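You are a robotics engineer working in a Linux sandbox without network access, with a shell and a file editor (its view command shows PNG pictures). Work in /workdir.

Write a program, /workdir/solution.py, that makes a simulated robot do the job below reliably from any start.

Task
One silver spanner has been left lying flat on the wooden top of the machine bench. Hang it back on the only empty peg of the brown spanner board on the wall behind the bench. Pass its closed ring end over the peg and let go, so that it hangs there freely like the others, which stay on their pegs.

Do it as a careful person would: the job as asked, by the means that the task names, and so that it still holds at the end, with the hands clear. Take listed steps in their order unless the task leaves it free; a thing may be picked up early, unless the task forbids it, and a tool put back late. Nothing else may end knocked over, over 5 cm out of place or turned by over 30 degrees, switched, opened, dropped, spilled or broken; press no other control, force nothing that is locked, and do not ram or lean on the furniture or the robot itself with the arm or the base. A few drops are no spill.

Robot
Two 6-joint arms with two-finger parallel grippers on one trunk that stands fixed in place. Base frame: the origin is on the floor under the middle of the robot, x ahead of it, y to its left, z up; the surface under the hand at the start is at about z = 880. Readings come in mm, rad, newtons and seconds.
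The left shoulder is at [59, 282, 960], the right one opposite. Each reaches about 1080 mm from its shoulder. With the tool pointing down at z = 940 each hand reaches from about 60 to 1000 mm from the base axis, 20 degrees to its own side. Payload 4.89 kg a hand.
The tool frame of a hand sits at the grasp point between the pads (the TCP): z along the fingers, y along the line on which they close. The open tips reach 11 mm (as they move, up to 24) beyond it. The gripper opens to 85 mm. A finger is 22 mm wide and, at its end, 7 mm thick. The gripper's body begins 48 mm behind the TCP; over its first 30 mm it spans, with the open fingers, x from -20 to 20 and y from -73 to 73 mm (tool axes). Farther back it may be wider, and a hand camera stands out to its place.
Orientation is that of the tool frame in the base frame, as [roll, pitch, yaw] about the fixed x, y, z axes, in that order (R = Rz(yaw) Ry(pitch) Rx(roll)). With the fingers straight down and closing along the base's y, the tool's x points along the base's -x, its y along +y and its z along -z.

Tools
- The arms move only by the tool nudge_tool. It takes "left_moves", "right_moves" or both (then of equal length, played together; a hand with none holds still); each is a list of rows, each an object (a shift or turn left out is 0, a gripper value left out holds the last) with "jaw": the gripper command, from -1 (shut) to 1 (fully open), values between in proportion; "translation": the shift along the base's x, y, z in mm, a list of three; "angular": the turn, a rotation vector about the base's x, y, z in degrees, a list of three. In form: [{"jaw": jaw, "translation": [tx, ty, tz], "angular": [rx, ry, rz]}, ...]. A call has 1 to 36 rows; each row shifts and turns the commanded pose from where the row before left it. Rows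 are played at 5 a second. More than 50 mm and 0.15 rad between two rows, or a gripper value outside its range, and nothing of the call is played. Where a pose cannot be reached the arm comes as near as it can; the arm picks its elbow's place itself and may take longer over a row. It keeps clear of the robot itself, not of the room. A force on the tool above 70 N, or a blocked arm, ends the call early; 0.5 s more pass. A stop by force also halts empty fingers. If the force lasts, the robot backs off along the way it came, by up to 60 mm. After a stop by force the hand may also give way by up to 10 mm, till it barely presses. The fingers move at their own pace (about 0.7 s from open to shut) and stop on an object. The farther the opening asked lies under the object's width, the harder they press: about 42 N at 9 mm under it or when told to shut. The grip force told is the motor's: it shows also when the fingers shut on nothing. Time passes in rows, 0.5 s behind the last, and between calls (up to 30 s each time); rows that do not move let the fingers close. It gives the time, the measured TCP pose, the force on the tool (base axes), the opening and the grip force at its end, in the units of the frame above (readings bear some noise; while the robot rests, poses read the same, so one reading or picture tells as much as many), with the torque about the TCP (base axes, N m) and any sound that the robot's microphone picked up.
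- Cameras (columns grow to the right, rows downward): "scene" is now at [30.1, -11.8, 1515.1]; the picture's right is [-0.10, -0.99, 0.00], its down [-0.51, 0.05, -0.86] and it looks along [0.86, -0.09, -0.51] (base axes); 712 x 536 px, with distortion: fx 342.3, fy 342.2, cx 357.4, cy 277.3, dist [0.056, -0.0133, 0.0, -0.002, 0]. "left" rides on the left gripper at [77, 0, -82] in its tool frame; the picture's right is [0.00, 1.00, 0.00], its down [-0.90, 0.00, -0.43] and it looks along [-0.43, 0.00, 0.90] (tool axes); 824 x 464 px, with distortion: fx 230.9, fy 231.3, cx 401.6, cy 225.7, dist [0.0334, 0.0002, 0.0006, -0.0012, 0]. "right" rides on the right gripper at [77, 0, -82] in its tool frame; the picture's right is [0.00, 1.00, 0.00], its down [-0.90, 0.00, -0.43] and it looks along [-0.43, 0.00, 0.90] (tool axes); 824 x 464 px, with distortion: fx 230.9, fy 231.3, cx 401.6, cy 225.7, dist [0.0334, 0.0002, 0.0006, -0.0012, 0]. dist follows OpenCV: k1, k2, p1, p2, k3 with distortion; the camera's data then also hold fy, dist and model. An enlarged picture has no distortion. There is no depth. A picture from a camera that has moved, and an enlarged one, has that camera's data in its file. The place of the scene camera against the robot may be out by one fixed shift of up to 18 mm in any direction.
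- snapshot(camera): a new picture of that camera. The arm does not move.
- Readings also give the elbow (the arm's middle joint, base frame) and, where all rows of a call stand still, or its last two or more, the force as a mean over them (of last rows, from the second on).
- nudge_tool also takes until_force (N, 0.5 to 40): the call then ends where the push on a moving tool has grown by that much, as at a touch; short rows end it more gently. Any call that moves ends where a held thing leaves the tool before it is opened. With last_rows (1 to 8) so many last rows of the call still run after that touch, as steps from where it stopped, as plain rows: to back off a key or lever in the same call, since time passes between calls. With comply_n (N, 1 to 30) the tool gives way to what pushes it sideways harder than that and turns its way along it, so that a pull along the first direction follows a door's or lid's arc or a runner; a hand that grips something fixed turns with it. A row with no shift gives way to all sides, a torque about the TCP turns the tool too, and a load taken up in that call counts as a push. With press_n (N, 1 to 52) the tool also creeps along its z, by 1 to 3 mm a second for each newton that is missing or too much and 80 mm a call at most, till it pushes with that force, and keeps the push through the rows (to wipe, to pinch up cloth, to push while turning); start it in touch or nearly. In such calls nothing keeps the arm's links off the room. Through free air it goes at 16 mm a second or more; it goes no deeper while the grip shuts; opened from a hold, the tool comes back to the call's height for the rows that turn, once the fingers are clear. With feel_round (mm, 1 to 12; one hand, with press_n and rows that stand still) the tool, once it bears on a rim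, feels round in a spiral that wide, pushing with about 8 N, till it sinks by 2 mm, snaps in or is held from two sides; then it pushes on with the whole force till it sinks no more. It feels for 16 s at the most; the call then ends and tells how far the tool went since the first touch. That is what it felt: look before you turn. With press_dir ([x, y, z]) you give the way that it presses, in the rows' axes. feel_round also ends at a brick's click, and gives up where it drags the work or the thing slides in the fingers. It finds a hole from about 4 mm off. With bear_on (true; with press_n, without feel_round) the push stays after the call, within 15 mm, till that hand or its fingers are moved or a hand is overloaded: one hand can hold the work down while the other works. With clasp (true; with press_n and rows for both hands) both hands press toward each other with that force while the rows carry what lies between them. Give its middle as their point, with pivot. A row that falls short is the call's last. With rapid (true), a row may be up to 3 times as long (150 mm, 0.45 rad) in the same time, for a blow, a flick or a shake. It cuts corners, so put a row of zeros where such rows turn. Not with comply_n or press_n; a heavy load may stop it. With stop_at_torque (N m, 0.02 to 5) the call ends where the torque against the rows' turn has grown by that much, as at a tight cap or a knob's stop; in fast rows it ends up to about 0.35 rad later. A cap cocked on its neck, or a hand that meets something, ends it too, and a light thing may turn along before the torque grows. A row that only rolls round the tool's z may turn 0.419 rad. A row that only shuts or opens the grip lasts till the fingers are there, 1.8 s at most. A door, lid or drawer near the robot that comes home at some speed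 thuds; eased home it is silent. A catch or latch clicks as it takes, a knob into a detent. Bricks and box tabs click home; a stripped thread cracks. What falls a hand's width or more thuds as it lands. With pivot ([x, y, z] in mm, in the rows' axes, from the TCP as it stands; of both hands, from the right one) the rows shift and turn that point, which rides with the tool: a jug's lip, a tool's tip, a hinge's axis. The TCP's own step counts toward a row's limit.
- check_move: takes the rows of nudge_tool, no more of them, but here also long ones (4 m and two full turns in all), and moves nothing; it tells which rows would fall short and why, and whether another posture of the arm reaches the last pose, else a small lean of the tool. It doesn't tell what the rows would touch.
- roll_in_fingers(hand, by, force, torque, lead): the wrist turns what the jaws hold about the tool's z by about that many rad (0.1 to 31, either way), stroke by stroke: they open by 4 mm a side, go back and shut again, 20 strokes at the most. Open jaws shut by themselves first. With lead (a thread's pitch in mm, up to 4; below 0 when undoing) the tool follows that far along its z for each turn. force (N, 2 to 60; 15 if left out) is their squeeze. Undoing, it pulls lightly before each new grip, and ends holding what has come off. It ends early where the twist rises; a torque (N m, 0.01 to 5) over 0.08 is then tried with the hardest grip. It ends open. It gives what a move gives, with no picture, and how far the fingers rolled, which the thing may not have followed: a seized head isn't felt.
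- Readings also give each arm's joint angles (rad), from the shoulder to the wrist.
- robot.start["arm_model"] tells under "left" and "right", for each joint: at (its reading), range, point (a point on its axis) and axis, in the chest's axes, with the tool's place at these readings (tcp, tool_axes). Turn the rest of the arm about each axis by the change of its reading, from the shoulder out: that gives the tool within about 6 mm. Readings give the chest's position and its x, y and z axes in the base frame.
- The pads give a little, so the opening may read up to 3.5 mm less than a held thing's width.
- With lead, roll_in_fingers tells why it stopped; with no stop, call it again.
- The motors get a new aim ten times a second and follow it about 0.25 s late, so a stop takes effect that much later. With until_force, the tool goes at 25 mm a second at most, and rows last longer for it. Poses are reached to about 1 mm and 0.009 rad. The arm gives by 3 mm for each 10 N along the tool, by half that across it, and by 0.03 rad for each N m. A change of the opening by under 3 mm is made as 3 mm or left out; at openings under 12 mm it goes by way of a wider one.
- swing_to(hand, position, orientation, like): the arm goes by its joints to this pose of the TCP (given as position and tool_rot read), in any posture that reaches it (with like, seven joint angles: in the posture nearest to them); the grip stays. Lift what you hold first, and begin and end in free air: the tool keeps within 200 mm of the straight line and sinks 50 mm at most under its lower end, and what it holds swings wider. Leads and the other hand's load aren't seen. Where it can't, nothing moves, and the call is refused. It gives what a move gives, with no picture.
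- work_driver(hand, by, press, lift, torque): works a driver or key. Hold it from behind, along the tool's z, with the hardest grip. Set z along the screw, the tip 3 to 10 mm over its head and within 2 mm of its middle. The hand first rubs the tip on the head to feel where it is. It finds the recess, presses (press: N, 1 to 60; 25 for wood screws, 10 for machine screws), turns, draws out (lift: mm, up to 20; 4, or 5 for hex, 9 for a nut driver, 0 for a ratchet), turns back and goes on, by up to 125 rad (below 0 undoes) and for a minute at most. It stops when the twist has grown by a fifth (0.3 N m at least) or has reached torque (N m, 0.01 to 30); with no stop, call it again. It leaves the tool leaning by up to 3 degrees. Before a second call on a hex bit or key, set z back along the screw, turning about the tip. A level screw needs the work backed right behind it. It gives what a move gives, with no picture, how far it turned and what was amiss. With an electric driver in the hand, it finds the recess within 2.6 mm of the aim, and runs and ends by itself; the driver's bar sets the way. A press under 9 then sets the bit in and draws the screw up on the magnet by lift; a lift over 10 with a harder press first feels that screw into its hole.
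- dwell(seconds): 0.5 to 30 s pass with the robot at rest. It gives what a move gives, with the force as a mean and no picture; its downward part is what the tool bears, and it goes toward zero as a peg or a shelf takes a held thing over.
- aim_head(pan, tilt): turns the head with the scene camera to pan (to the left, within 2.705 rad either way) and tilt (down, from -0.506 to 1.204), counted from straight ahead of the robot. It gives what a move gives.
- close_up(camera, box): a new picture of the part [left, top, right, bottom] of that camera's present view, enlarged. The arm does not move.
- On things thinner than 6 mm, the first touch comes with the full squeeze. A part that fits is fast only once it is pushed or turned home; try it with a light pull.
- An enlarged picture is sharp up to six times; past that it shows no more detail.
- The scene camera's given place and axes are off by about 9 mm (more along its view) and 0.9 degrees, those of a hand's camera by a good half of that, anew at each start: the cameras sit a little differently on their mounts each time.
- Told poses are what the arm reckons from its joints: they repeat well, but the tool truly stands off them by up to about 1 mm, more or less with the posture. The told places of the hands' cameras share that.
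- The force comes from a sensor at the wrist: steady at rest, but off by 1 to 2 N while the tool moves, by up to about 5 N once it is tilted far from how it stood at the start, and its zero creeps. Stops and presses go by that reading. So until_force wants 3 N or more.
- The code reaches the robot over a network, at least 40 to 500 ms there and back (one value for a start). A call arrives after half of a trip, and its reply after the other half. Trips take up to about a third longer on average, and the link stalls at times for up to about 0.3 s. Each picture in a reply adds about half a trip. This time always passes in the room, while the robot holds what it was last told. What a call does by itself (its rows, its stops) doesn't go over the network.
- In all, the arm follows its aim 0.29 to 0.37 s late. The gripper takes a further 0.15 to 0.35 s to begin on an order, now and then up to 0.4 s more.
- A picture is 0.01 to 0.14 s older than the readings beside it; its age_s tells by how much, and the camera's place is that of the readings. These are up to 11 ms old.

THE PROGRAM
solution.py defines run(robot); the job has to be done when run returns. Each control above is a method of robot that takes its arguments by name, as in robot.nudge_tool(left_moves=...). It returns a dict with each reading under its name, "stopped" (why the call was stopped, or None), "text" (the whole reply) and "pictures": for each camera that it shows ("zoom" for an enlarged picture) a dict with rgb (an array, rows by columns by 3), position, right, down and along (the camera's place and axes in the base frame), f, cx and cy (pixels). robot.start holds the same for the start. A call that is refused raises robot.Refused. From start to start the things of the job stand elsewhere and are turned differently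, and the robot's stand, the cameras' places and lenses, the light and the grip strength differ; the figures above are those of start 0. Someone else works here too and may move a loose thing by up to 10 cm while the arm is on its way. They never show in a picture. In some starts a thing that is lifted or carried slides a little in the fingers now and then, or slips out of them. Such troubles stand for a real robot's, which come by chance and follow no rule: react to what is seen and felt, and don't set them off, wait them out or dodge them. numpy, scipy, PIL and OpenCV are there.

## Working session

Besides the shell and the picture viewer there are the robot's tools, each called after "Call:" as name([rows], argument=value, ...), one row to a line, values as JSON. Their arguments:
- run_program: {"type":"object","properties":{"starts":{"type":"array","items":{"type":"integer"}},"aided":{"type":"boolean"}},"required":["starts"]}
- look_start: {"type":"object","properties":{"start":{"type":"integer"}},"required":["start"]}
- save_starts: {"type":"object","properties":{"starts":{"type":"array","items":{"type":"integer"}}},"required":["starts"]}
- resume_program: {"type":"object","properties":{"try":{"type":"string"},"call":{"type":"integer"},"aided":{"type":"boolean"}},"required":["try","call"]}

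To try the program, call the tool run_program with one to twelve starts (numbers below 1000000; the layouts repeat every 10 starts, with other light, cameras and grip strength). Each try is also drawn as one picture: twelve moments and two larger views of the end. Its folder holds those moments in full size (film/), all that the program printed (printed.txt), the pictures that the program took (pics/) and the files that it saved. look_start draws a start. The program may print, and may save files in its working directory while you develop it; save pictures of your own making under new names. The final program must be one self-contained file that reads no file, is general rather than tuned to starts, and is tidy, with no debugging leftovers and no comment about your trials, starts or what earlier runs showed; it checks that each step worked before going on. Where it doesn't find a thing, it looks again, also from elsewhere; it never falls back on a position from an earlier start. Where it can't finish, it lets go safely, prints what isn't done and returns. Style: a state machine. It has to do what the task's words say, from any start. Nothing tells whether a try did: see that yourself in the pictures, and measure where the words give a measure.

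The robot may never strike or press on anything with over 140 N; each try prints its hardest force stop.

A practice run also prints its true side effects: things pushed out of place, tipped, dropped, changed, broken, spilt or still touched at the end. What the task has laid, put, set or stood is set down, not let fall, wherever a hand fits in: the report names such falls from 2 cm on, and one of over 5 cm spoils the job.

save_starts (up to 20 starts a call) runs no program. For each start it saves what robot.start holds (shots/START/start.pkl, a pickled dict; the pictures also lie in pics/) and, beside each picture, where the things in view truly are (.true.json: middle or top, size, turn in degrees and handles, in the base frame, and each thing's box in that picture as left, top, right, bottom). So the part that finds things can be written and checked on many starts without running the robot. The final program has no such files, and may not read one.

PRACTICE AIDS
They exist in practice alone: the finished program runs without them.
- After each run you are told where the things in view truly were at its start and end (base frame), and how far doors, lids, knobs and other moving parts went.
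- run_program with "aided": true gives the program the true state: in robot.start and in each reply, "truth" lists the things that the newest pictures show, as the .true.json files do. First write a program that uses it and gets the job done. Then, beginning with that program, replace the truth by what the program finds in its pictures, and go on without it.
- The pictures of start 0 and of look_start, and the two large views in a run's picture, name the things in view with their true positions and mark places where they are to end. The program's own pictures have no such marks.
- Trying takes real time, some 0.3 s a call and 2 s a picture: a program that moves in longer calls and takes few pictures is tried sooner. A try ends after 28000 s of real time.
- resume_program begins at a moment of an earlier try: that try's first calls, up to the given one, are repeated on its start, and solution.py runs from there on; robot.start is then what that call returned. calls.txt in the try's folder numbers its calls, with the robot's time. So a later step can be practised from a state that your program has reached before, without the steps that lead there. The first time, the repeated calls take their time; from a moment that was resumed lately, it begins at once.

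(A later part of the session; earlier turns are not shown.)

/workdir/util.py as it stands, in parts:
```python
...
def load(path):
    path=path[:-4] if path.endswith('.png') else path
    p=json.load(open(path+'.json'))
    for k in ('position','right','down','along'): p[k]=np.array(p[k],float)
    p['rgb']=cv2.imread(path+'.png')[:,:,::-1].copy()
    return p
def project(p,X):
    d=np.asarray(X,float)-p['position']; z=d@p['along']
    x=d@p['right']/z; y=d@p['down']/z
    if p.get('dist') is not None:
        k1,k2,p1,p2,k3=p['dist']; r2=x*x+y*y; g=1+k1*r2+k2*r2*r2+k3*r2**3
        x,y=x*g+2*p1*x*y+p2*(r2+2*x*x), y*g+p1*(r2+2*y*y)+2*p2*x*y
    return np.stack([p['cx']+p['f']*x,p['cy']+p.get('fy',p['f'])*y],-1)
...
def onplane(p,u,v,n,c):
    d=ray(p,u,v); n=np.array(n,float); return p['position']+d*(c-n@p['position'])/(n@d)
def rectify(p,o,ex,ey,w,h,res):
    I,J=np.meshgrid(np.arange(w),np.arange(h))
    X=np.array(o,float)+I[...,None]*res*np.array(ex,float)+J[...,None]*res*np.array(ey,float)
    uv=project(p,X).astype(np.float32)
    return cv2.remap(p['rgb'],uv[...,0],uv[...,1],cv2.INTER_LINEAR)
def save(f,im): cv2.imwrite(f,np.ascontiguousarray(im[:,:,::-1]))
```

```bash
cd /workdir; cat > solution.py <<'EOF'
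import numpy as np, pickle
from scipy.spatial.transform import Rotation as Rot
def proj(p,X):
    d=np.array(X,float)-p['position']
    return p['cx']+p['f']*d@p['right']/(d@p['along']), p['cy']+p['f']*d@p['down']/(d@p['along'])
def run(robot):
    s=robot.start
    st={'r':s}; log=[]
    def zoom(cam,p,X,w):
        u,v=proj(p,X); H,W=p['rgb'].shape[:2]; h=w*H/W
        l=min(max(u-w/2,0),W-w); t=min(max(v-h/2,0),H-h)
        r=robot.close_up(camera=cam,box=[int(l),int(t),int(l+w),int(t+h)])
        z=r['pictures']['zoom']; z['tcp']=st['r']['right_position']; z['rot']=st['r']['right_tool_rot']; z['w']=st['r']['right_grip_width']; z['cam']=cam+'z'; log.append(z)
    def snap(c):
        r=robot.snapshot(camera=c); p=r['pictures'][c]; p['tcp']=st['r']['right_position']; p['rot']=st['r']['right_tool_rot']; p['q']=st['r']['right_joint angles']; p['cam']=c; log.append(p); 
        if len(log)==1: print([k for k in r])
        return p
    def go(p,R,jaw=None):
        p0=np.array(st['r']['right_position']); R0=Rot.from_euler('xyz',st['r']['right_tool_rot'])
        d=np.array(p)-p0; w=(R*R0.inv()).as_rotvec()
        n=int(max(np.linalg.norm(d)/35,np.linalg.norm(w)/0.12,1))+1
        row={'translation':list(d/n),'angular':list(np.degrees(w/n))}
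        if jaw is not None: row['jaw']=jaw
        st['r']=r=robot.nudge_tool(right_moves=[row]*n+[{}]*3); print(p,r['right_position'],r['right_tool_rot'],r['right_grip_width'],r['stopped'],r['right_contact_force'])
    D=Rot.from_matrix(np.diag([-1,1,-1.]))
    E=lambda z,y=0,x=0: Rot.from_euler('zyx',[z,y,x],degrees=True)*D
    go([300,-100,1230],D)
    go([300,-60,1120],D); snap('right')
    go([320,-110,1100],E(50)); snap('right')
    go([320,-10,1100],E(-50)); snap('right')
    go([330,-60,1080],E(0,-25)); snap('right')
    go([300,-120,1100],E(0,0,25)); snap('right')
    go([350,-50,1000],D,-0.45); snap('right')
    go([330,-100,1200],D,1)
    # gripper seen from the head
    robot.aim_head(pan=0,tilt=0.6)
    R=E(0,-35)*Rot.from_euler('z',180-10,degrees=True)
    go([330,-100,1200],E(90)); 
    go([400,-20,1260],E(90,-35)); p=snap('scene'); zoom('scene',p,np.array([400,-20,1260])-E(90,-35).apply([0,0,70]),356)
    go([400,-20,1260],E(0,-35),-0.45); p=snap('scene'); zoom('scene',p,np.array([400,-20,1260])-E(0,-35).apply([0,0,40]),200)
    go([400,-20,1260],E(0,-35),-0.75); p=snap('scene'); zoom('scene',p,np.array([400,-20,1260])-E(0,-35).apply([0,0,40]),200)
    go([400,-20,1260],E(90,-35),-0.45); p=snap('scene'); zoom('scene',p,np.array([400,-20,1260])-E(90,-35).apply([0,0,40]),250)
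    go([400,-200,1300],D,1)
    for P,R in (([450,-150,1330],E(0,-30,20)),([550,-200,1250],E(0,0,50)),([500,-250,1400],E(0,-60,0)),([750,-200,1300],E(0,0,50)),([350,-350,1300],E(0,-30,-20))):
        go(P,R); snap('right')
    pickle.dump(log,open('log.pkl','wb'))
EOF
```

```text
(no output)
```

Call:
run_program(starts=[1])

```text
start 1: the program ran to its end; ended at 66 s after 39 calls; force stops 0; side effects: none; picture: runs/005_start1/film.png
truly, at the start (base frame, mm): spanner middle [391.0, -50.0, 883.0], turned 90.0 degrees; seventh spanner peg top [963.0, -115.0, 1547.0], turned -90.0 degrees; ultrasonic bath lid middle [538.0, -400.0, 1078.0], turned to -0.0 degrees (shut 0.0, open 100.0); arbor press ram middle [490.0, 80.0, 1175.0], slid to 0.0 (shut 0.0, open 78.0); drill quill middle [510.0, 580.0, 1253.0], slid to -0.0 (shut 0.0, open 70.0); drill guard middle [445.0, 580.0, 1215.0], turned to 0.0 degrees (shut 0.0, open 110.0); arbor press lever middle [612.0, 12.0, 1342.0], turned to 0.0 degrees (shut 0.0, open 124.0); ultrasonic bath switch middle [424.0, -280.0, 919.0], turned to -25.0 degrees (shut -25.0, open 25.0); cream case bearing middle [447.0, -120.0, 958.0], slid to 0.0 (shut 0.0, open 10.0); drill feed lever middle [529.0, 495.0, 1475.0], turned to -0.0 degrees (shut 0.0, open 100.0); ultrasonic timer dial middle [429.0, -345.0, 920.0], turned to 0.0 degrees (shut 0.0, open 60.0); ultrasonic start button middle [432.0, -410.0, 935.0], slid to -0.0 (shut 0.0, open 5.0); drilled mounting plate middle [480.0, 380.0, 886.0], turned 78.0 degrees; crankcase half middle [447.0, -120.0, 917.0], turned 90.0 degrees; shop rag middle [728.0, 342.0, 881.0], its own corners [[827.0, 238.0, 881.0], [833.0, 436.0, 881.0], [634.0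, 442.0, 881.0], [628.0, 245.0, 881.0]], 100% lying open; greasy bearing middle [350.0, -500.0, 885.0], turned 90.0 degrees
truly, at the end (base frame, mm): spanner middle [391.0, -50.0, 883.0], turned 90.0 degrees; seventh spanner peg top [963.0, -115.0, 1547.0], turned -90.0 degrees; arbor press ram middle [490.0, 80.0, 1175.0], slid to 0.0 (shut 0.0, open 78.0); ultrasonic bath lid middle [538.0, -400.0, 1078.0], turned to -0.0 degrees (shut 0.0, open 100.0); drill quill middle [510.0, 580.0, 1253.0], slid to -0.0 (shut 0.0, open 70.0); drill guard middle [445.0, 580.0, 1215.0], turned to 0.0 degrees (shut 0.0, open 110.0); arbor press lever middle [612.0, 12.0, 1342.0], turned to 0.0 degrees (shut 0.0, open 124.0); drill feed lever middle [529.0, 495.0, 1475.0], turned to -0.0 degrees (shut 0.0, open 100.0); drilled mounting plate middle [480.0, 380.0, 886.0], turned 78.0 degrees; ultrasonic start button middle [432.0, -410.0, 935.0], slid to -0.0 (shut 0.0, open 5.0); ultrasonic timer dial middle [429.0, -345.0, 920.0], turned to 0.0 degrees (shut 0.0, open 60.0); ultrasonic bath switch middle [424.0, -280.0, 919.0], turned to -25.0 degrees (shut -25.0, open 25.0); shop rag middle [728.0, 342.0, 881.0], its own corners [[827.0, 238.0, 881.0], [833.0, 436.0, 881.0], [634.0, 442.0, 881.0], [628.0, 245.0, 881.0]], 100% lying open; cream case bearing middle [447.0, -120.0, 958.0], slid to 0.0 (shut 0.0, open 10.0); greasy bearing middle [350.0, -500.0, 885.0], turned 90.0 degrees
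truly, parts that move: ultrasonic bath lid turns from 0 (shut) to 100 (open) degrees: -0 at the start, -0 to -0 on the way, -0 at the end; arbor press ram slides from 0 (shut) to 78 (open) mm: 0 at the start, 0 to 0 on the way, 0 at the end; drill quill slides from 0 (shut) to 70 (open) mm: -0 at the start, -0 to -0 on the way, -0 at the end; drill guard turns from 0 (shut) to 110 (open) degrees: 0 at the start, 0 to 0 on the way, 0 at the end; arbor press lever turns from 0 (shut) to 124 (open) degrees: 0 at the start, 0 to 0 on the way, 0 at the end; ultrasonic bath switch turns from -25 (shut) to 25 (open) degrees: -25 at the start, -25 to -25 on the way, -25 at the end; cream case bearing slides from 0 (shut) to 10 (open) mm: 0 at the start, 0 to 0 on the way, 0 at the end; drill feed lever turns from 0 (shut) to 100 (open) degrees: -0 at the start, -0 to -0 on the way, -0 at the end
[300, -100, 1230] [299.1, -100.6, 1229.9] [3.141, 0.0, 3.142] 85.1 None [0.7, -0.8, 0.3]
[300, -60, 1120] [300.0, -60.1, 1120.7] [3.141, 0.0, 3.142] 85.1 None [0.7, -0.5, 1.1]
['stopped', 'text', 'taken', 'pictures']
[320, -110, 1100] [319.9, -109.2, 1099.6] [-3.14, 0.0, -2.272] 85.1 None [0.6, -0.3, 0.2]
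[320, -10, 1100] [319.7, -10.6, 1099.7] [3.136, 0.002, 2.276] 85.1 None [0.3, -0.7, 0.2]
[330, -60, 1080] [330.0, -59.8, 1079.6] [-3.138, 0.435, 3.138] 85.1 None [-0.2, 1.6, 1.0]
[300, -120, 1100] [299.5, -119.8, 1100.7] [2.705, -0.005, -3.14] 85.1 None [0.7, -0.2, 0.9]
[350, -50, 1000] [350.8, -50.3, 999.3] [-3.142, 0.006, -3.138] 23.7 None [-0.1, -0.3, 0.3]
[330, -100, 1200] [329.1, -100.3, 1200.3] [-3.14, -0.002, 3.14] 85.1 None [0.1, -0.2, -0.1]
[330, -100, 1200] [331.1, -99.9, 1200.4] [-3.142, 0.0, -1.574] 85.1 None [0.7, -0.3, 0.3]
[400, -20, 1260] [399.6, -19.9, 1259.9] [-2.536, -0.002, -1.571] 85.1 None [-0.1, 2.4, 1.2]
[400, -20, 1260] [399.9, -20.4, 1259.8] [-3.138, 0.607, -3.138] 23.0 None [0.0, 2.9, 1.4]
[400, -20, 1260] [399.8, -20.4, 1259.6] [-3.138, 0.615, 3.14] 10.2 None [-0.1, 2.6, 1.3]
[400, -20, 1260] [399.8, -19.8, 1259.8] [-2.533, -0.002, -1.574] 23.0 None [-0.2, 2.0, 0.9]
[400, -200, 1300] [400.3, -200.4, 1300.2] [3.142, 0.0, 3.141] 85.1 None [0.3, 0.1, 0.2]
[450, -150, 1330] [449.3, -150.5, 1330.5] [2.744, 0.492, 2.948] 85.1 None [-0.1, 2.1, 1.7]
[550, -200, 1250] [550.7, -199.7, 1250.5] [2.265, 0.002, -3.141] 85.1 None [2.1, 0.0, 2.0]
[500, -250, 1400] [499.9, -250.6, 1399.8] [3.131, 1.049, 3.126] 85.1 None [0.7, 4.8, 1.4]
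[750, -200, 1300] [750.1, -199.5, 1300.3] [2.267, 0.003, -3.133] 85.1 None [2.3, -0.1, 1.7]
[350, -350, 1300] [349.4, -350.8, 1300.5] [-2.749, 0.494, -2.955] 85.1 None [-0.3, 2.3, 0.8]
```

```bash
cd /workdir; ls runs/005_start1 ; python3 -c "
from util import *
import pickle
from scipy.spatial.transform import Rotation as Rot
log=pickle.load(open('runs/005_start1/log.pkl','rb'))
print([(i,p['cam']) for i,p in enumerate(log)])
ims=[]
for i in (7,9,11,13):
    p=log[i]; R=Rot.from_euler('xyz',p['rot']).as_matrix()
    ax=R[:,0] if i in (7,13) else R[:,1]
    if ax@p['right']<0: ax=-ax
    res=0.5 if i==7 else 0.25
    W,H=720,720
    o=np.array(p['tcp'])-ax*W/2*res+R[:,2]*(-H*res+40)
    im=rectify(p,o,ax,R[:,2],W,H,res); im=(255*(im/255.)**0.5).astype(np.uint8)
    for k in range(-400,400,20):
        x=int(W/2+k/res); cv2.line(im,(x,H-12),(x,H),(255,0,0)); cv2.putText(im,str(k),(x-10,H-15),0,.35,(255,0,0))
        y=int(H-40/res+k/res); cv2.line(im,(0,y),(12,y),(255,0,0)); cv2.putText(im,str(k),(14,y+4),0,.35,(255,0,0))
    ims.append(im); print(p['w'],R.T@(p['position']-p['tcp']), np.sign(ax@R[:,0]))
save('tmp/a.png',np.vstack([np.hstack(ims[:2]),np.hstack(ims[2:])]))
"
```

```text
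calls.txt
film
film.png
log.pkl
pics
printed.txt
solution.py
[(0, 'right'), (1, 'right'), (2, 'right'), (3, 'right'), (4, 'right'), (5, 'right'), (6, 'scene'), (7, 'scenez'), (8, 'scene'), (9, 'scenez'), (10, 'scene'), (11, 'scenez'), (12, 'scene'), (13, 'scenez'), (14, 'right'), (15, 'right'), (16, 'right'), (17, 'right'), (18, 'right')]
85.1 [ -19.32885494  164.57663675 -415.27474761] 1.0
23.0 [ 164.13824775   20.24279566 -415.75697811] 1.0
10.2 [ 160.69848319   18.30886946 -417.21763241] 1.0
23.0 [ -18.11281748  163.4855421  -415.99386218] 1.0
```

View /workdir/tmp/a.png

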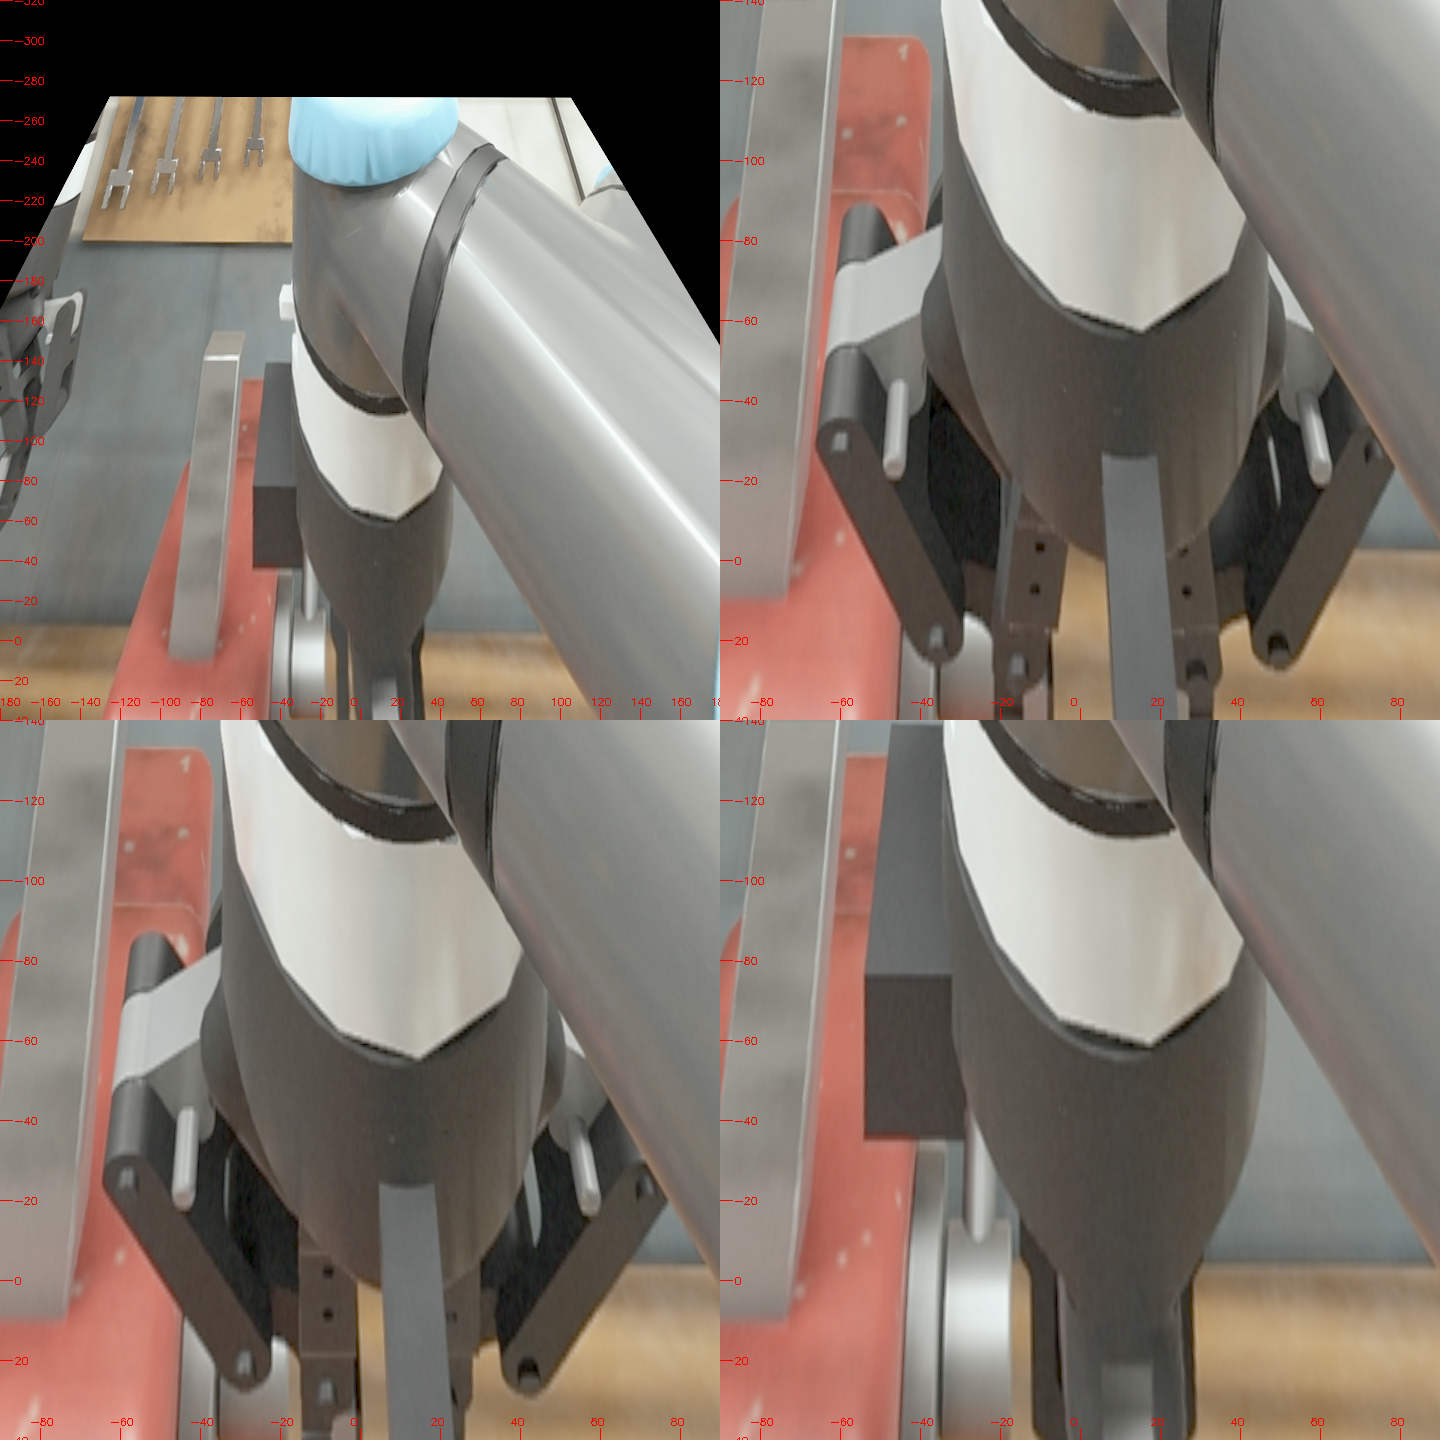

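```bash
cd /workdir; cat > ba.py <<'EOF'
from util import *
import pickle,itertools
from scipy.spatial.transform import Rotation as Rot
from scipy.optimize import least_squares
def feats(p):
    g=cv2.cvtColor(p['rgb'],cv2.COLOR_RGB2GRAY)
    m=np.full(g.shape,255,np.uint8); m[265:,:]=0
    k,d=cv2.SIFT_create(contrastThreshold=0.02).detectAndCompute(g,m)
    uv=np.array([x.pt for x in k])-0.25
    K=np.array([[p['f'],0,p['cx']],[0,p['fy'],p['cy']],[0,0,1]])
    n=cv2.undistortPoints(uv[:,None],K,np.array(p['dist']))[:,0]
    r=np.c_[n,np.ones(len(n))]; return r/np.linalg.norm(r,axis=1)[:,None],d
def axes(p):
    A=np.stack([p['right'],p['down'],p['along']],1); u,s,v=np.linalg.svd(A); return u@v
def calib(P,verbose=True):
    F=[feats(p) for p in P]; M=[]
    for i,j in itertools.combinations(range(len(P)),2):
        mm=cv2.BFMatcher().knnMatch(F[i][1],F[j][1],k=2)
        mm=np.array([(a.queryIdx,a.trainIdx) for a,b in mm if a.distance<0.75*b.distance])
        M.append((i,j,F[i][0][mm[:,0]],F[j][0][mm[:,1]]))
    A=[axes(p) for p in P]
    def res(x,M):
        Rm=Rot.from_rotvec(x[3:]).as_matrix(); out=[]
        for i,j,a,b in M:
            t=(P[j]['position']+A[j]@x[:3])-(P[i]['position']+A[i]@x[:3]); t=t/np.linalg.norm(t)
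            a=a@(A[i]@Rm).T; b=b@(A[j]@Rm).T
            na=np.cross(t,a); nb=np.cross(t,b)
            out.append((na*b).sum(1)/np.sqrt((na**2).sum(1)+(nb**2).sum(1)+1e-6)*231)
        return np.concatenate(out)
    x=np.zeros(6)
    for sc in (4,1.5,0.5):
        r=least_squares(lambda x:np.r_[res(x,M),x[:3]/5*0.5,x[3:]/0.01*0.5],x,loss='cauchy',f_scale=sc,x_scale=[1,1,1,.003,.003,.003]); x=r.x
    e=res(x,M)
    if verbose: print(x[:3].round(2),np.degrees(x[3:]).round(2),len(e),(abs(e)<1).sum(),np.median(abs(e)).round(2))
    return x
def fix(p,x):
    A=axes(p); q=dict(p); q['position']=p['position']+A@x[:3]; B=A@Rot.from_rotvec(x[3:]).as_matrix(); q['right'],q['down'],q['along']=B.T; return q
if __name__=='__main__':
    log=pickle.load(open('runs/005_start1/log.pkl','rb'))
    for S in ([0,1,2,3,4,5],[0,1,2],[0,1,3],[0,2,4],[1,2,3,4],[0,1,4,5],[14,15,16,17,18],[0,1,2,3,4,5,14,15,16,17,18]):
        print(S,end=' '); x=calib([log[i] for i in S])
    pickle.dump(x,open('tmp/x1.pkl','wb'))
    for i in range(6):
        p=log[i]; R=Rot.from_euler('xyz',p['rot']).as_matrix(); print((R.T@(p['position']-p['tcp'])).round(2), np.degrees(Rot.from_matrix(R.T@axes(p)).as_rotvec()).round(2))
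    p=fix(load('runs/004_start1/pics/010_zoom'),x)
    print(onplane(p,412,632-536,[0,0,1],886.5),onplane(p,405,762-536,[0,0,1],885))
    b=fix(load('runs/004_start1/pics/020_zoom'),x)
    print('tip on y',onplane(b,1266-824,856-536,[0,1,0],-115),onplane(b,1197-824,721-536,[0,1,0],-115))
    save('tmp/a.png',np.vstack([np.hstack([log[14]['rgb'],log[15]['rgb']]),np.hstack([log[16]['rgb'],log[17]['rgb']]),np.hstack([log[18]['rgb'],log[5]['rgb']])]))
EOF
time python3 ba.py
```

```text
[0, 1, 2, 3, 4, 5] [ 5.4  -9.83  0.9 ] [-0.38  0.69  0.31] 730 513 0.25
[0, 1, 2] [ 3.87 -2.22 -0.7 ] [-0.06  0.87  0.03] 153 96 0.33
[0, 1, 3] [-5.4  61.38 58.31] [1.76 0.71 2.  ] 125 59 1.12
[0, 2, 4] [-1.2140e+01 -2.1000e-01 -5.1935e+02] [-0.28  1.03  0.6 ] 180 134 0.27
[1, 2, 3, 4] [ 5.36 -8.64  1.66] [-0.36  0.75  0.14] 174 100 0.54
[0, 1, 4, 5] [ 5.32 -9.69  1.85] [-0.37  0.69  0.29] 458 363 0.18
[14, 15, 16, 17, 18] [ -3.53 -17.52   1.43] [-0.6   1.12  0.35] 225 43 36.88
[0, 1, 2, 3, 4, 5, 14, 15, 16, 17, 18] [ 5.32 -9.14  2.08] [-0.33  0.69  0.33] 1379 572 10.32
[ 77.     0.58 -81.4 ] [-19.99 -20.11  88.35]
[ 76.65   0.59 -81.6 ] [-19.95 -20.18  88.33]
[ 77.52   0.52 -81.05] [-20.04 -20.09  88.31]
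[ 76.91   0.23 -81.28] [-20.07 -20.07  88.27]
[ 76.82   0.16 -80.94] [-19.99 -20.12  88.27]
[ 77.01   0.41 -81.26] [-19.98 -20.01  88.33]
[307.46869619 -48.92805434 886.5       ] [377.59771663 -49.03382313 885.        ]
tip on y [ 935.36342015 -115.         1546.45853762] [ 985.1950549  -115.         1536.97326239]
real	0m3.980s
user	0m5.095s
sys	0m0.292s
```

View /workdir/tmp/a.png

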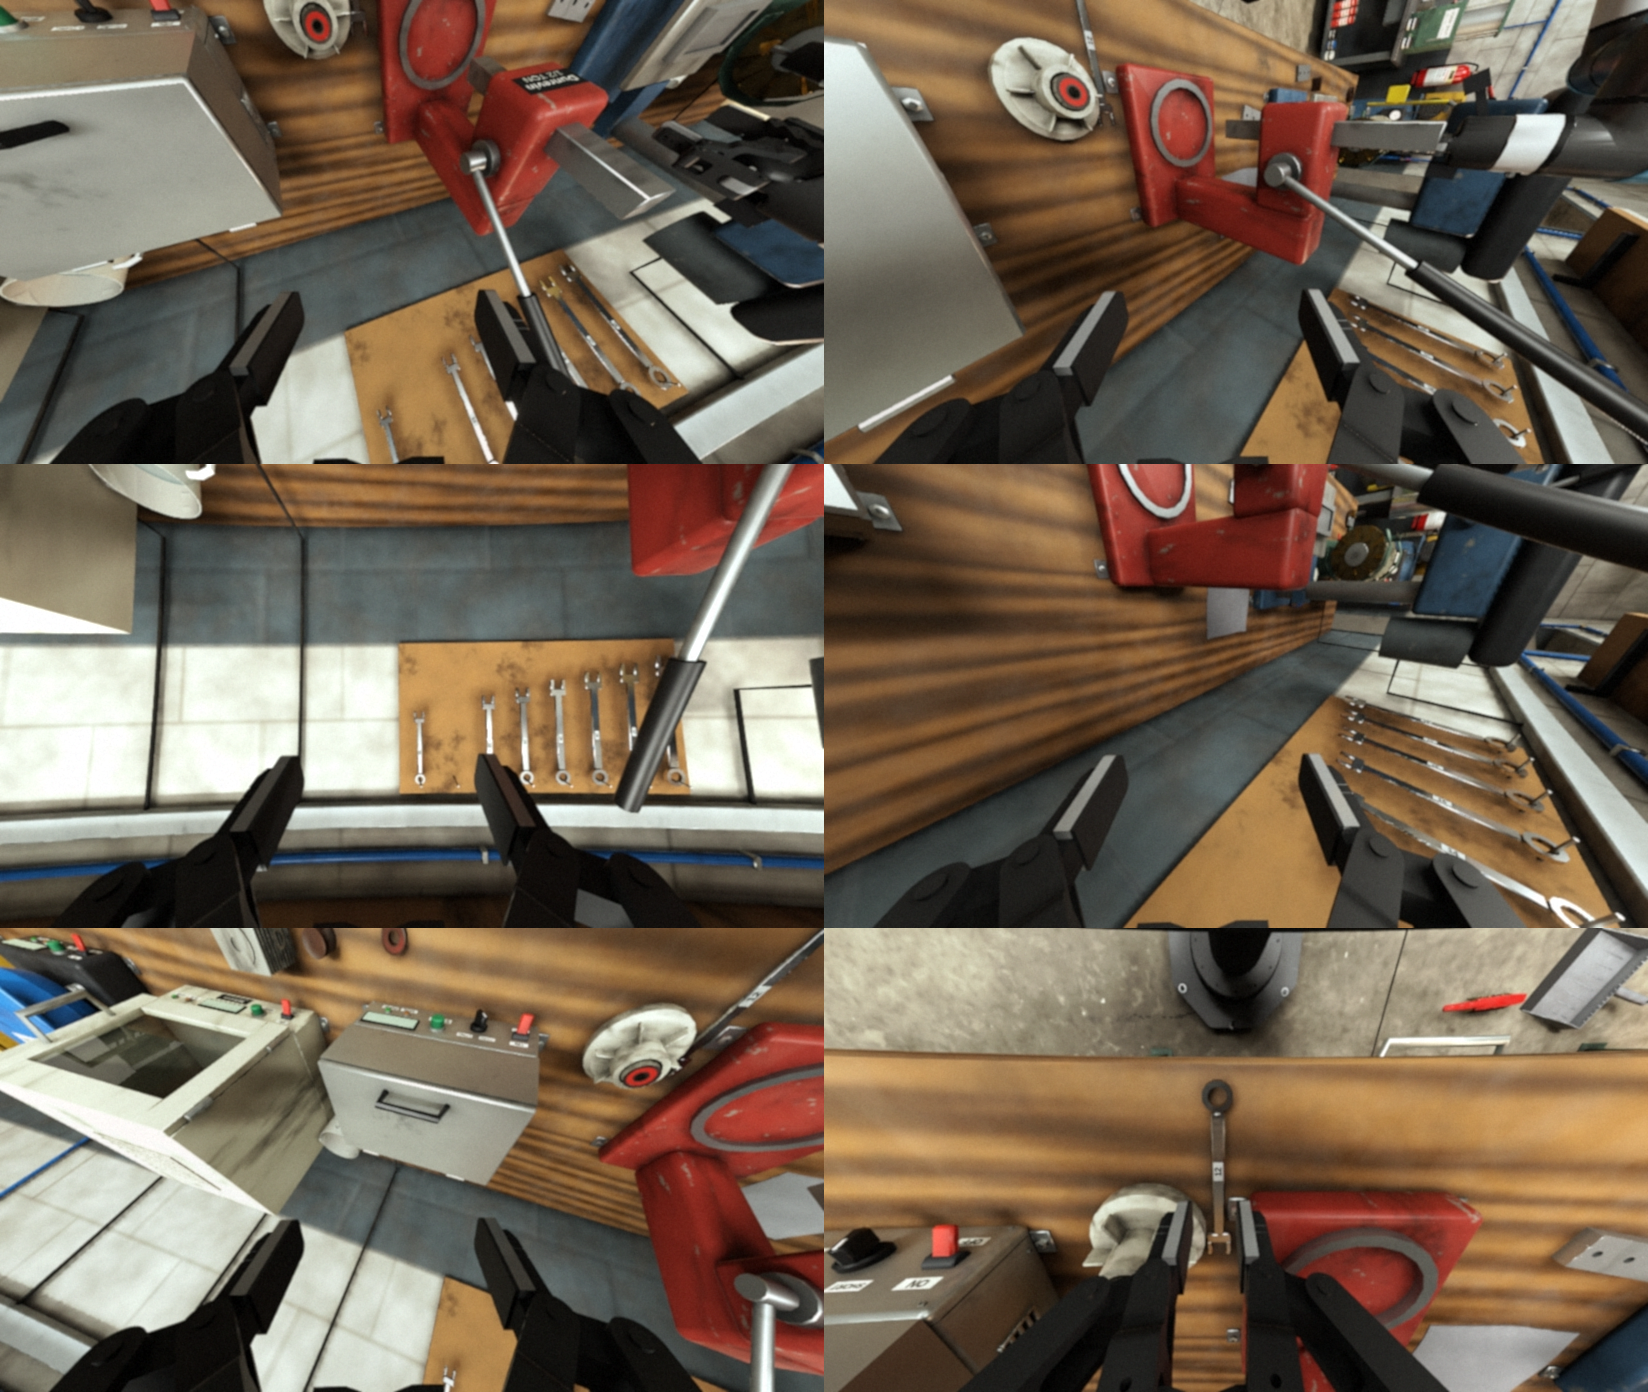

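```bash
cd /workdir; cat > tmp/m.py <<'EOF'
import sys; sys.path.insert(0,'.')
from ba import *
log=pickle.load(open('runs/005_start1/log.pkl','rb')); x=pickle.load(open('tmp/x1.pkl','rb'))
L={i:fix(log[i],x) for i in (0,1,2,3,4,5,14,15,16,17,18)}
np.set_printoptions(precision=0,suppress=True)
a,b,c,d,e=[L[i] for i in (14,15,16,17,18)]
print('hub end',tri([(a,470,165),(b,1277-824,177),(e,748,1293-928)]))
print('lever grip start',tri([(a,528,297),(b,1411-824,266),(c,686,660-464)]))
print('lever top',onplane(c,630,810-464,[0,1,0],12))
print('base top front right',onplane(b,1118-824,66,[0,1,0],-25),'rear',onplane(b,1152-824,225,[0,1,0],-25),onplane(d,1120-824,585-464,[0,1,0],-25))
print('column rear top',tri([(a,485,235),(b,1300-824,263),(d,1305-824,588-464),(c,636,575-464)]))
print('column front bottom',tri([(b,1175-824,180),(d,1150-824,533-464)]))
print('head front bottom',onplane(b,1260-824,105,[0,1,0],30),'top',onplane(b,1338-824,105,[0,1,0],30),'rear bottom',onplane(b,1260-824,205,[0,1,0],30))
print('ram',onplane(b,1443-824,150,[0,1,0],64),onplane(b,1228-824,137,[0,1,0],64))
print('bath',onplane(a,183,78,[0,0,1],1082),onplane(a,282,218,[0,0,1],1082),onplane(e,535,1103-928,[0,0,1],1082),onplane(e,323,1060-928,[0,0,1],1082))
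print('oven rear top left',tri([(c,130,633-464),(e,277,1217-928)]),'front top left',)
zt=tri([(c,130,633-464),(e,277,1217-928)])[2]; print(onplane(e,168,1133-928,[0,0,1],zt),onplane(e,0,1057-928,[0,0,1],zt))
print('board',[onplane(c,u,v-464,[1,0,0],987) for u,v in ((399,642),(400,794),(690,793),(672,639))])
print('bench edge',onplane(L[5],400,1055-928,[0,0,1],880), 'wall',onplane(c,400,526-464,[0,0,1],880))
print('duct',onplane(c,400,803-464,[1,0,0],950))
boxes=dict(base=(405,675,-25,185,880,915),col=(590,660,40,120,915,1225),head=(455,600,30,130,1110,1230),ram=(474,506,64,96,1050,1300),bath=(435,645,-555,-245,880,1084),handle=(440,465,-460,-340,1084,1128),oven=(470,850,-1100,-660,880,1240),
 drillbase=(400,820,450,710,880,930),drilltable=(390,640,455,705,1040,1100),drillhead=(420,900,480,680,1300,1560))
def draw(p):
    im=p['rgb'].copy()
    for k,B in boxes.items():
        C=np.array(list(itertools.product(B[0:2],B[2:4],B[4:6])),float)
        for i in range(8):
            for j in (1,2,4):
                if not i&j:
                    X=np.linspace(C[i],C[i|j],20); ok=((X-p['position'])@p['along'])>0.35*np.linalg.norm(X-p['position'],axis=1)
                    if ok.sum()>1: cv2.polylines(im,[project(p,X[ok]).astype(np.int32)],False,(0,255,0))
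    return im
l=load('runs/004_start1/pics/000_left'); s=load('runs/004_start1/pics/000_scene'); s=draw(s)[:464]
save('tmp/a.png',np.vstack([np.hstack([draw(a),draw(b)]),np.hstack([draw(e),np.pad(s,((0,0),(0,112),(0,0)))])]))
EOF
python3 tmp/m.py
```

```text
hub end [ 537.    6. 1174.]
lever grip start [ 605.   15. 1326.]
lever top [ 667.   12. 1482.]
base top front right [406. -25. 907.] rear [666. -25. 930.] [679. -25. 929.]
column rear top [ 677.   56. 1211.]
column front bottom [594.  56. 915.]
head front bottom [ 458.   30. 1128.] top [ 460.   30. 1221.] rear bottom [ 589.   30. 1139.]
ram [ 500.   64. 1316.] [ 502.   64. 1050.]
bath [ 441. -250. 1082.] [ 644. -253. 1082.] [ 429. -257. 1082.] [ 435. -535. 1082.]
oven rear top left [ 770. -669. 1243.] front top left
[ 456. -652. 1243.] [ 392. -783. 1243.]
board [array([ 987., -245., 1198.]), array([ 987., -247., 1582.]), array([ 987.,  451., 1578.]), array([ 987.,  448., 1201.])]
bench edge [277. -43. 880.] wall [ 993. -239.  880.]
duct [ 950. -247. 1589.]
```

View /workdir/tmp/a.png

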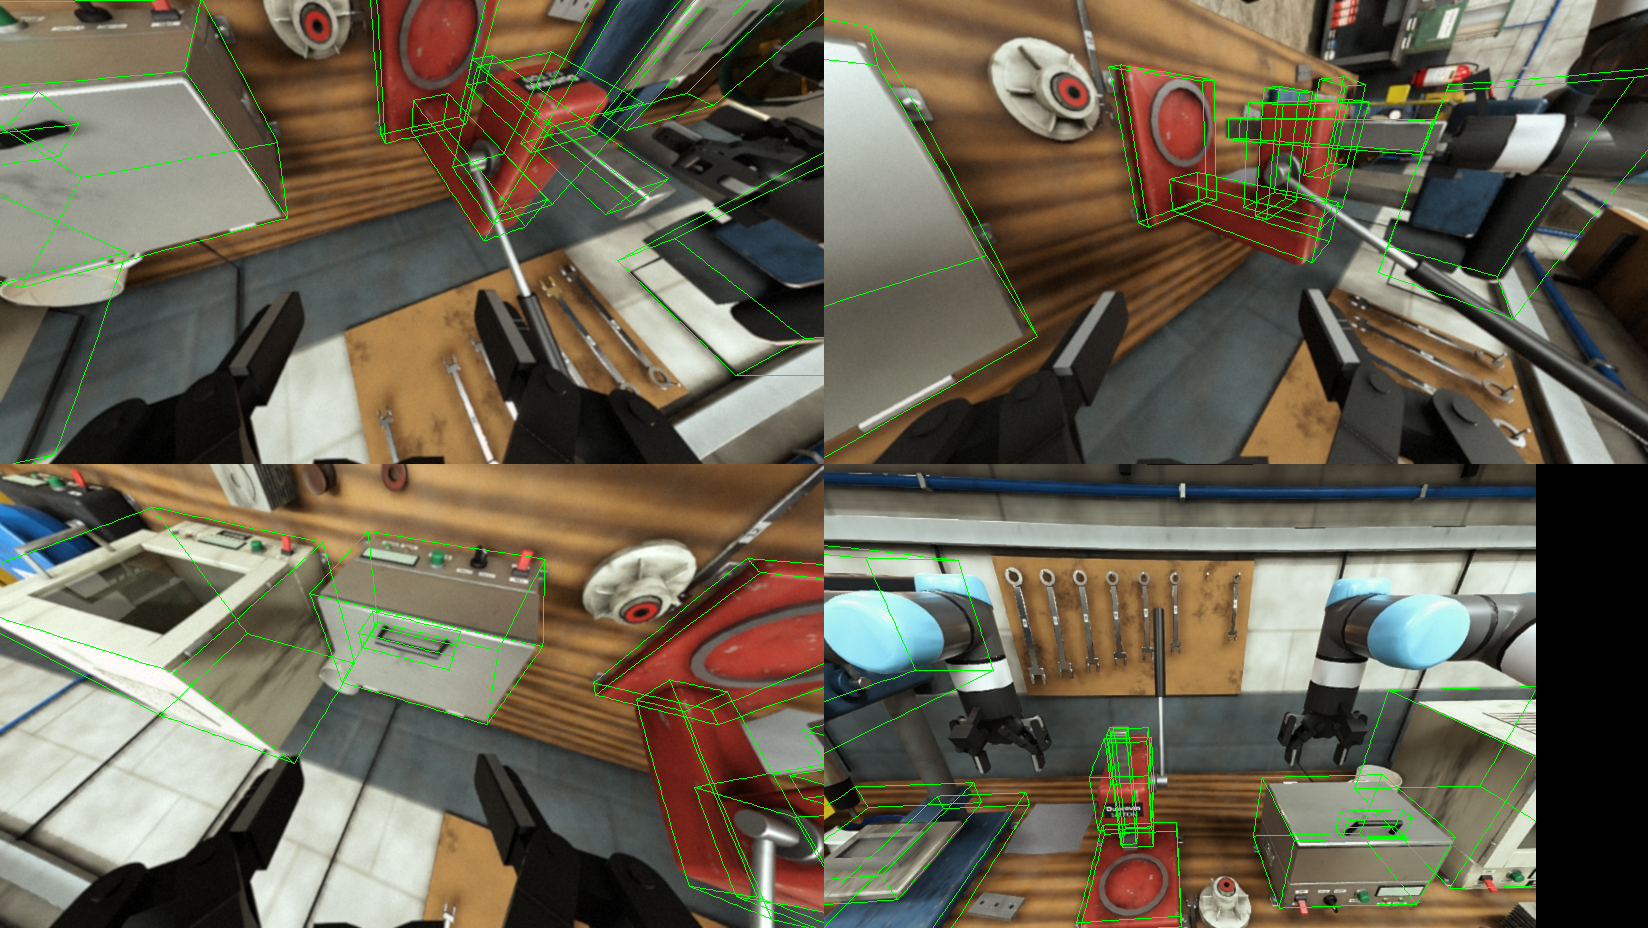

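```bash
cd /workdir; cat > solution.py <<'EOF'
import numpy as np, pickle
from scipy.spatial.transform import Rotation as Rot
def proj(p,X):
    d=np.array(X,float)-p['position']
    return p['cx']+p['f']*d@p['right']/(d@p['along']), p['cy']+p['f']*d@p['down']/(d@p['along'])
def run(robot):
    s=robot.start
    st={'r':s}; log=[]
    def tag(z,c):
        z['tcp']=st['r']['right_position']; z['rot']=st['r']['right_tool_rot']; z['w']=st['r']['right_grip_width']; z['cam']=c; log.append(z); return z
    def zoom(cam,p,X,w):
        u,v=proj(p,X); H,W=p['rgb'].shape[:2]; h=w*H/W
        l=min(max(u-w/2,0),W-w); t=min(max(v-h/2,0),H-h)
        tag(robot.close_up(camera=cam,box=[int(l),int(t),int(l+w),int(t+h)])['pictures']['zoom'],cam+'z')
    def snap(c): return tag(robot.snapshot(camera=c)['pictures'][c],c)
    def show(r): print(r['right_position'],r['right_grip_width'],r['right_grip_force'],r['stopped'],r['right_contact_force'],r['right_joint angles'][6])
    def go(p,R,jaw=None,step=35,**kw):
        p0=np.array(st['r']['right_position']); R0=Rot.from_euler('xyz',st['r']['right_tool_rot'])
        d=np.array(p)-p0; w=(R*R0.inv()).as_rotvec()
        n=int(max(np.linalg.norm(d)/step,np.linalg.norm(w)/0.12,1))+1
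        row={'translation':list(d/n),'angular':list(np.degrees(w/n))}
        if jaw is not None: row['jaw']=jaw
        st['r']=r=robot.nudge_tool(right_moves=[row]*n+[{}]*3,**kw)
        if step<35 or r['stopped']: show(r)
    D=Rot.from_matrix(np.diag([-1,1,-1.]))
    E=lambda z,y=0,x=0: Rot.from_euler('zxy',[z,x,y],degrees=True)*D
    robot.aim_head(pan=0,tilt=0.45)
    P=np.array([330,0,1375.])
    go([330,-200,1375],D); go(P,E(0,-65,90),-0.45); 
    R=E(0,-65,90); p=snap('scene'); zoom('scene',p,P-R.apply([0,0,45]),250)
    R=E(0,25,90); go(P,R); p=snap('scene'); zoom('scene',p,P-R.apply([0,0,90]),400)
    go([330,-200,1375],E(0,0,45)); go([330,-100,1200],D)
    go([393,-50,1000],D); p=snap('right'); zoom('right',p,[360,-50,883],330)
    go([393,-50,915],D,step=20); snap('right')
    go([393,-50,898],D,step=1,until_force=4)
    st['r']=robot.dwell(seconds=0.5); show(st['r'])
    for i in range(2):
        st['r']=robot.nudge_tool(right_moves=[{'translation':[0,0,0.7]},{},{},{}]); show(st['r'])
    st['r']=robot.nudge_tool(right_moves=[{'jaw':-1},{},{},{}]); show(st['r']); snap('right')
    go([393,-50,960],D,step=10); p=snap('right'); robot.close_up(camera='right',box=[262,0,542,310])
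    go([360,-100,1150],D); go([450,-200,1350],E(0,-45)); 
    H=lambda r: Rot.from_euler('z',10,degrees=True)*Rot.from_euler('x',r,degrees=True)*E(0,-90)
    go([600,-200,1430],H(0)); go([600,-200,1430],H(90));  go([650,-180,1450],H(173)); show(st['r']); R=H(173)
    tip=np.array([938,-115,1548.3]); ax=np.array([np.cos(.175),0,-np.sin(.175)]); ring=R.apply([85,0,21])
    robot.aim_head(pan=-0.1,tilt=0.1)
    for d in (-120,-60,-15):
        go(tip+ax*d-ring,R,step=20); p=snap('right'); zoom('right',p,tip,270)
    go(tip+ax*25-ring,R,step=2,until_force=4); p=snap('right'); zoom('right',p,tip,270); p=snap('scene'); zoom('scene',p,tip,120)
    go(tip+ax*25-ring-[0,0,10],R,step=0.5,until_force=3); p=snap('right'); zoom('right',p,tip,270)
    st['r']=robot.nudge_tool(right_moves=[{'jaw':0},{},{},{}]); show(st['r']); snap('right')
    go(tip-ax*80-ring,R,step=10); p=snap('right'); p=snap('scene'); zoom('scene',p,tip-[0,0,70],180)
    pickle.dump(log,open('log.pkl','wb'))
EOF
```

```text
(no output)
```

Call:
run_program(starts=[1])

```text
start 1: the program ran to its end; ended at 81 s after 53 calls; force stops 0; side effects: none; picture: runs/006_start1/film.png
truly, at the start (base frame, mm): spanner middle [391.0, -50.0, 883.0], turned 90.0 degrees; seventh spanner peg top [963.0, -115.0, 1547.0], turned -90.0 degrees; ultrasonic bath lid middle [538.0, -400.0, 1078.0], turned to -0.0 degrees (shut 0.0, open 100.0); arbor press ram middle [490.0, 80.0, 1175.0], slid to 0.0 (shut 0.0, open 78.0); drill quill middle [510.0, 580.0, 1253.0], slid to -0.0 (shut 0.0, open 70.0); drill guard middle [445.0, 580.0, 1215.0], turned to 0.0 degrees (shut 0.0, open 110.0); arbor press lever middle [612.0, 12.0, 1342.0], turned to 0.0 degrees (shut 0.0, open 124.0); ultrasonic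 bath switch middle [424.0, -280.0, 919.0], turned to -25.0 degrees (shut -25.0, open 25.0); cream case bearing middle [447.0, -120.0, 958.0], slid to 0.0 (shut 0.0, open 10.0); drill feed lever middle [529.0, 495.0, 1475.0], turned to -0.0 degrees (shut 0.0, open 100.0); ultrasonic timer dial middle [429.0, -345.0, 920.0], turned to 0.0 degrees (shut 0.0, open 60.0); ultrasonic start button middle [432.0, -410.0, 935.0], slid to -0.0 (shut 0.0, open 5.0); drilled mounting plate middle [480.0, 380.0, 886.0], turned 78.0 degrees; crankcase half middle [447.0, -120.0, 917.0], turned 90.0 degrees; shop rag middle [728.0, 342.0, 881.0], its own corners [[827.0, 238.0, 881.0], [833.0, 436.0, 881.0], [634.0, 442.0, 881.0], [628.0, 245.0, 881.0]], 100% lying open; greasy bearing middle [350.0, -500.0, 885.0], turned 90.0 degrees
truly, at the end (base frame, mm): spanner middle [960.0, -114.0, 1455.0], turned -81.0 degrees; seventh spanner peg top [963.0, -115.0, 1547.0], turned -90.0 degrees; spanner middle [965.0, -200.0, 1464.0], turned -90.0 degrees; spanner middle [965.0, -30.0, 1445.0], turned -90.0 degrees; arbor press ram middle [490.0, 80.0, 1175.0], slid to 0.0 (shut 0.0, open 78.0); spanner middle [965.0, 55.0, 1436.0], turned -90.0 degrees; drill quill middle [510.0, 580.0, 1253.0], slid to -0.0 (shut 0.0, open 70.0); arbor press lever middle [612.0, 12.0, 1342.0], turned to 0.0 degrees (shut 0.0, open 124.0); spanner middle [965.0, 140.0, 1427.0], turned -90.0 degrees; drill guard middle [445.0, 580.0, 1215.0], turned to 0.0 degrees (shut 0.0, open 110.0); drill feed lever middle [529.0, 495.0, 1475.0], turned to -0.0 degrees (shut 0.0, open 100.0); drilled mounting plate middle [480.0, 380.0, 886.0], turned 78.0 degrees; spanner middle [965.0, 225.0, 1418.0], turned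 -90.0 degrees; shop rag middle [728.0, 342.0, 881.0], its own corners [[827.0, 238.0, 881.0], [833.0, 436.0, 881.0], [634.0, 442.0, 881.0], [628.0, 245.0, 881.0]], 100% lying open; fuel treatment bottle middle [844.0, -138.0, 1919.0], turned -79.0 degrees; fuel treatment bottle middle [845.0, -59.0, 1919.0], turned -84.0 degrees
truly, parts that move: ultrasonic bath lid turns from 0 (shut) to 100 (open) degrees: -0 at the start, -0 to -0 on the way, -0 at the end; arbor press ram slides from 0 (shut) to 78 (open) mm: 0 at the start, 0 to 0 on the way, 0 at the end; drill quill slides from 0 (shut) to 70 (open) mm: -0 at the start, -0 to -0 on the way, -0 at the end; drill guard turns from 0 (shut) to 110 (open) degrees: 0 at the start, 0 to 0 on the way, 0 at the end; arbor press lever turns from 0 (shut) to 124 (open) degrees: 0 at the start, 0 to 0 on the way, 0 at the end; ultrasonic bath switch turns from -25 (shut) to 25 (open) degrees: -25 at the start, -25 to -25 on the way, -25 at the end; cream case bearing slides from 0 (shut) to 10 (open) mm: 0 at the start, 0 to 0 on the way, 0 at the end; drill feed lever turns from 0 (shut) to 100 (open) degrees: -0 at the start, -0 to -0 on the way, -0 at the end
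[392.3, -50.2, 915.0] 23.7 0.1 None [0.1, 0.0, 0.8] 0.567
[392.9, -49.7, 903.9] 23.7 0.0 stopped in row 16 (right hand): the force on the tool changed by as much as was asked; the commanded pose now lies on the row's line, as far along as the tool got [0.3, -0.4, 0.4] 0.565
[392.9, -49.6, 903.9] 23.7 0.0 None [0.4, -0.5, 0.5] 0.565
[392.9, -49.9, 904.8] 23.7 0.0 None [0.2, -0.3, 0.3] 0.565
[392.9, -49.9, 904.8] 23.7 0.1 None [0.3, -0.5, -0.1] 0.565
[392.9, -50.0, 904.8] 12.8 41.5 None [0.3, -0.6, 0.4] 0.565
[392.5, -50.1, 960.5] 12.8 40.7 None [0.2, -0.6, -1.1] 0.571
[650.0, -180.6, 1449.3] 12.8 41.0 None [2.2, 5.8, 2.1] 3.016
[801.6, -128.4, 1484.2] 12.8 41.4 None [1.8, 6.1, 2.0] 3.016
[859.1, -128.9, 1474.5] 12.8 40.9 None [2.0, 5.7, 2.1] 3.025
[904.5, -128.6, 1466.4] 12.8 41.0 None [2.1, 6.0, 2.2] 3.016
[945.0, -129.1, 1460.5] 12.8 40.9 None [2.4, 5.6, 2.4] 3.023
[943.8, -129.1, 1454.0] 12.8 40.7 stopped in row 18 (right hand): the force on the tool changed by as much as was asked; the commanded pose now lies on the row's line, as far along as the tool got [2.7, 6.2, 3.2] 3.023
[943.8, -129.1, 1454.0] 42.9 0.1 None [2.4, 5.9, 2.8] 3.023
[840.5, -128.8, 1477.9] 42.9 0.0 None [2.7, 6.5, 2.9] 3.018
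```

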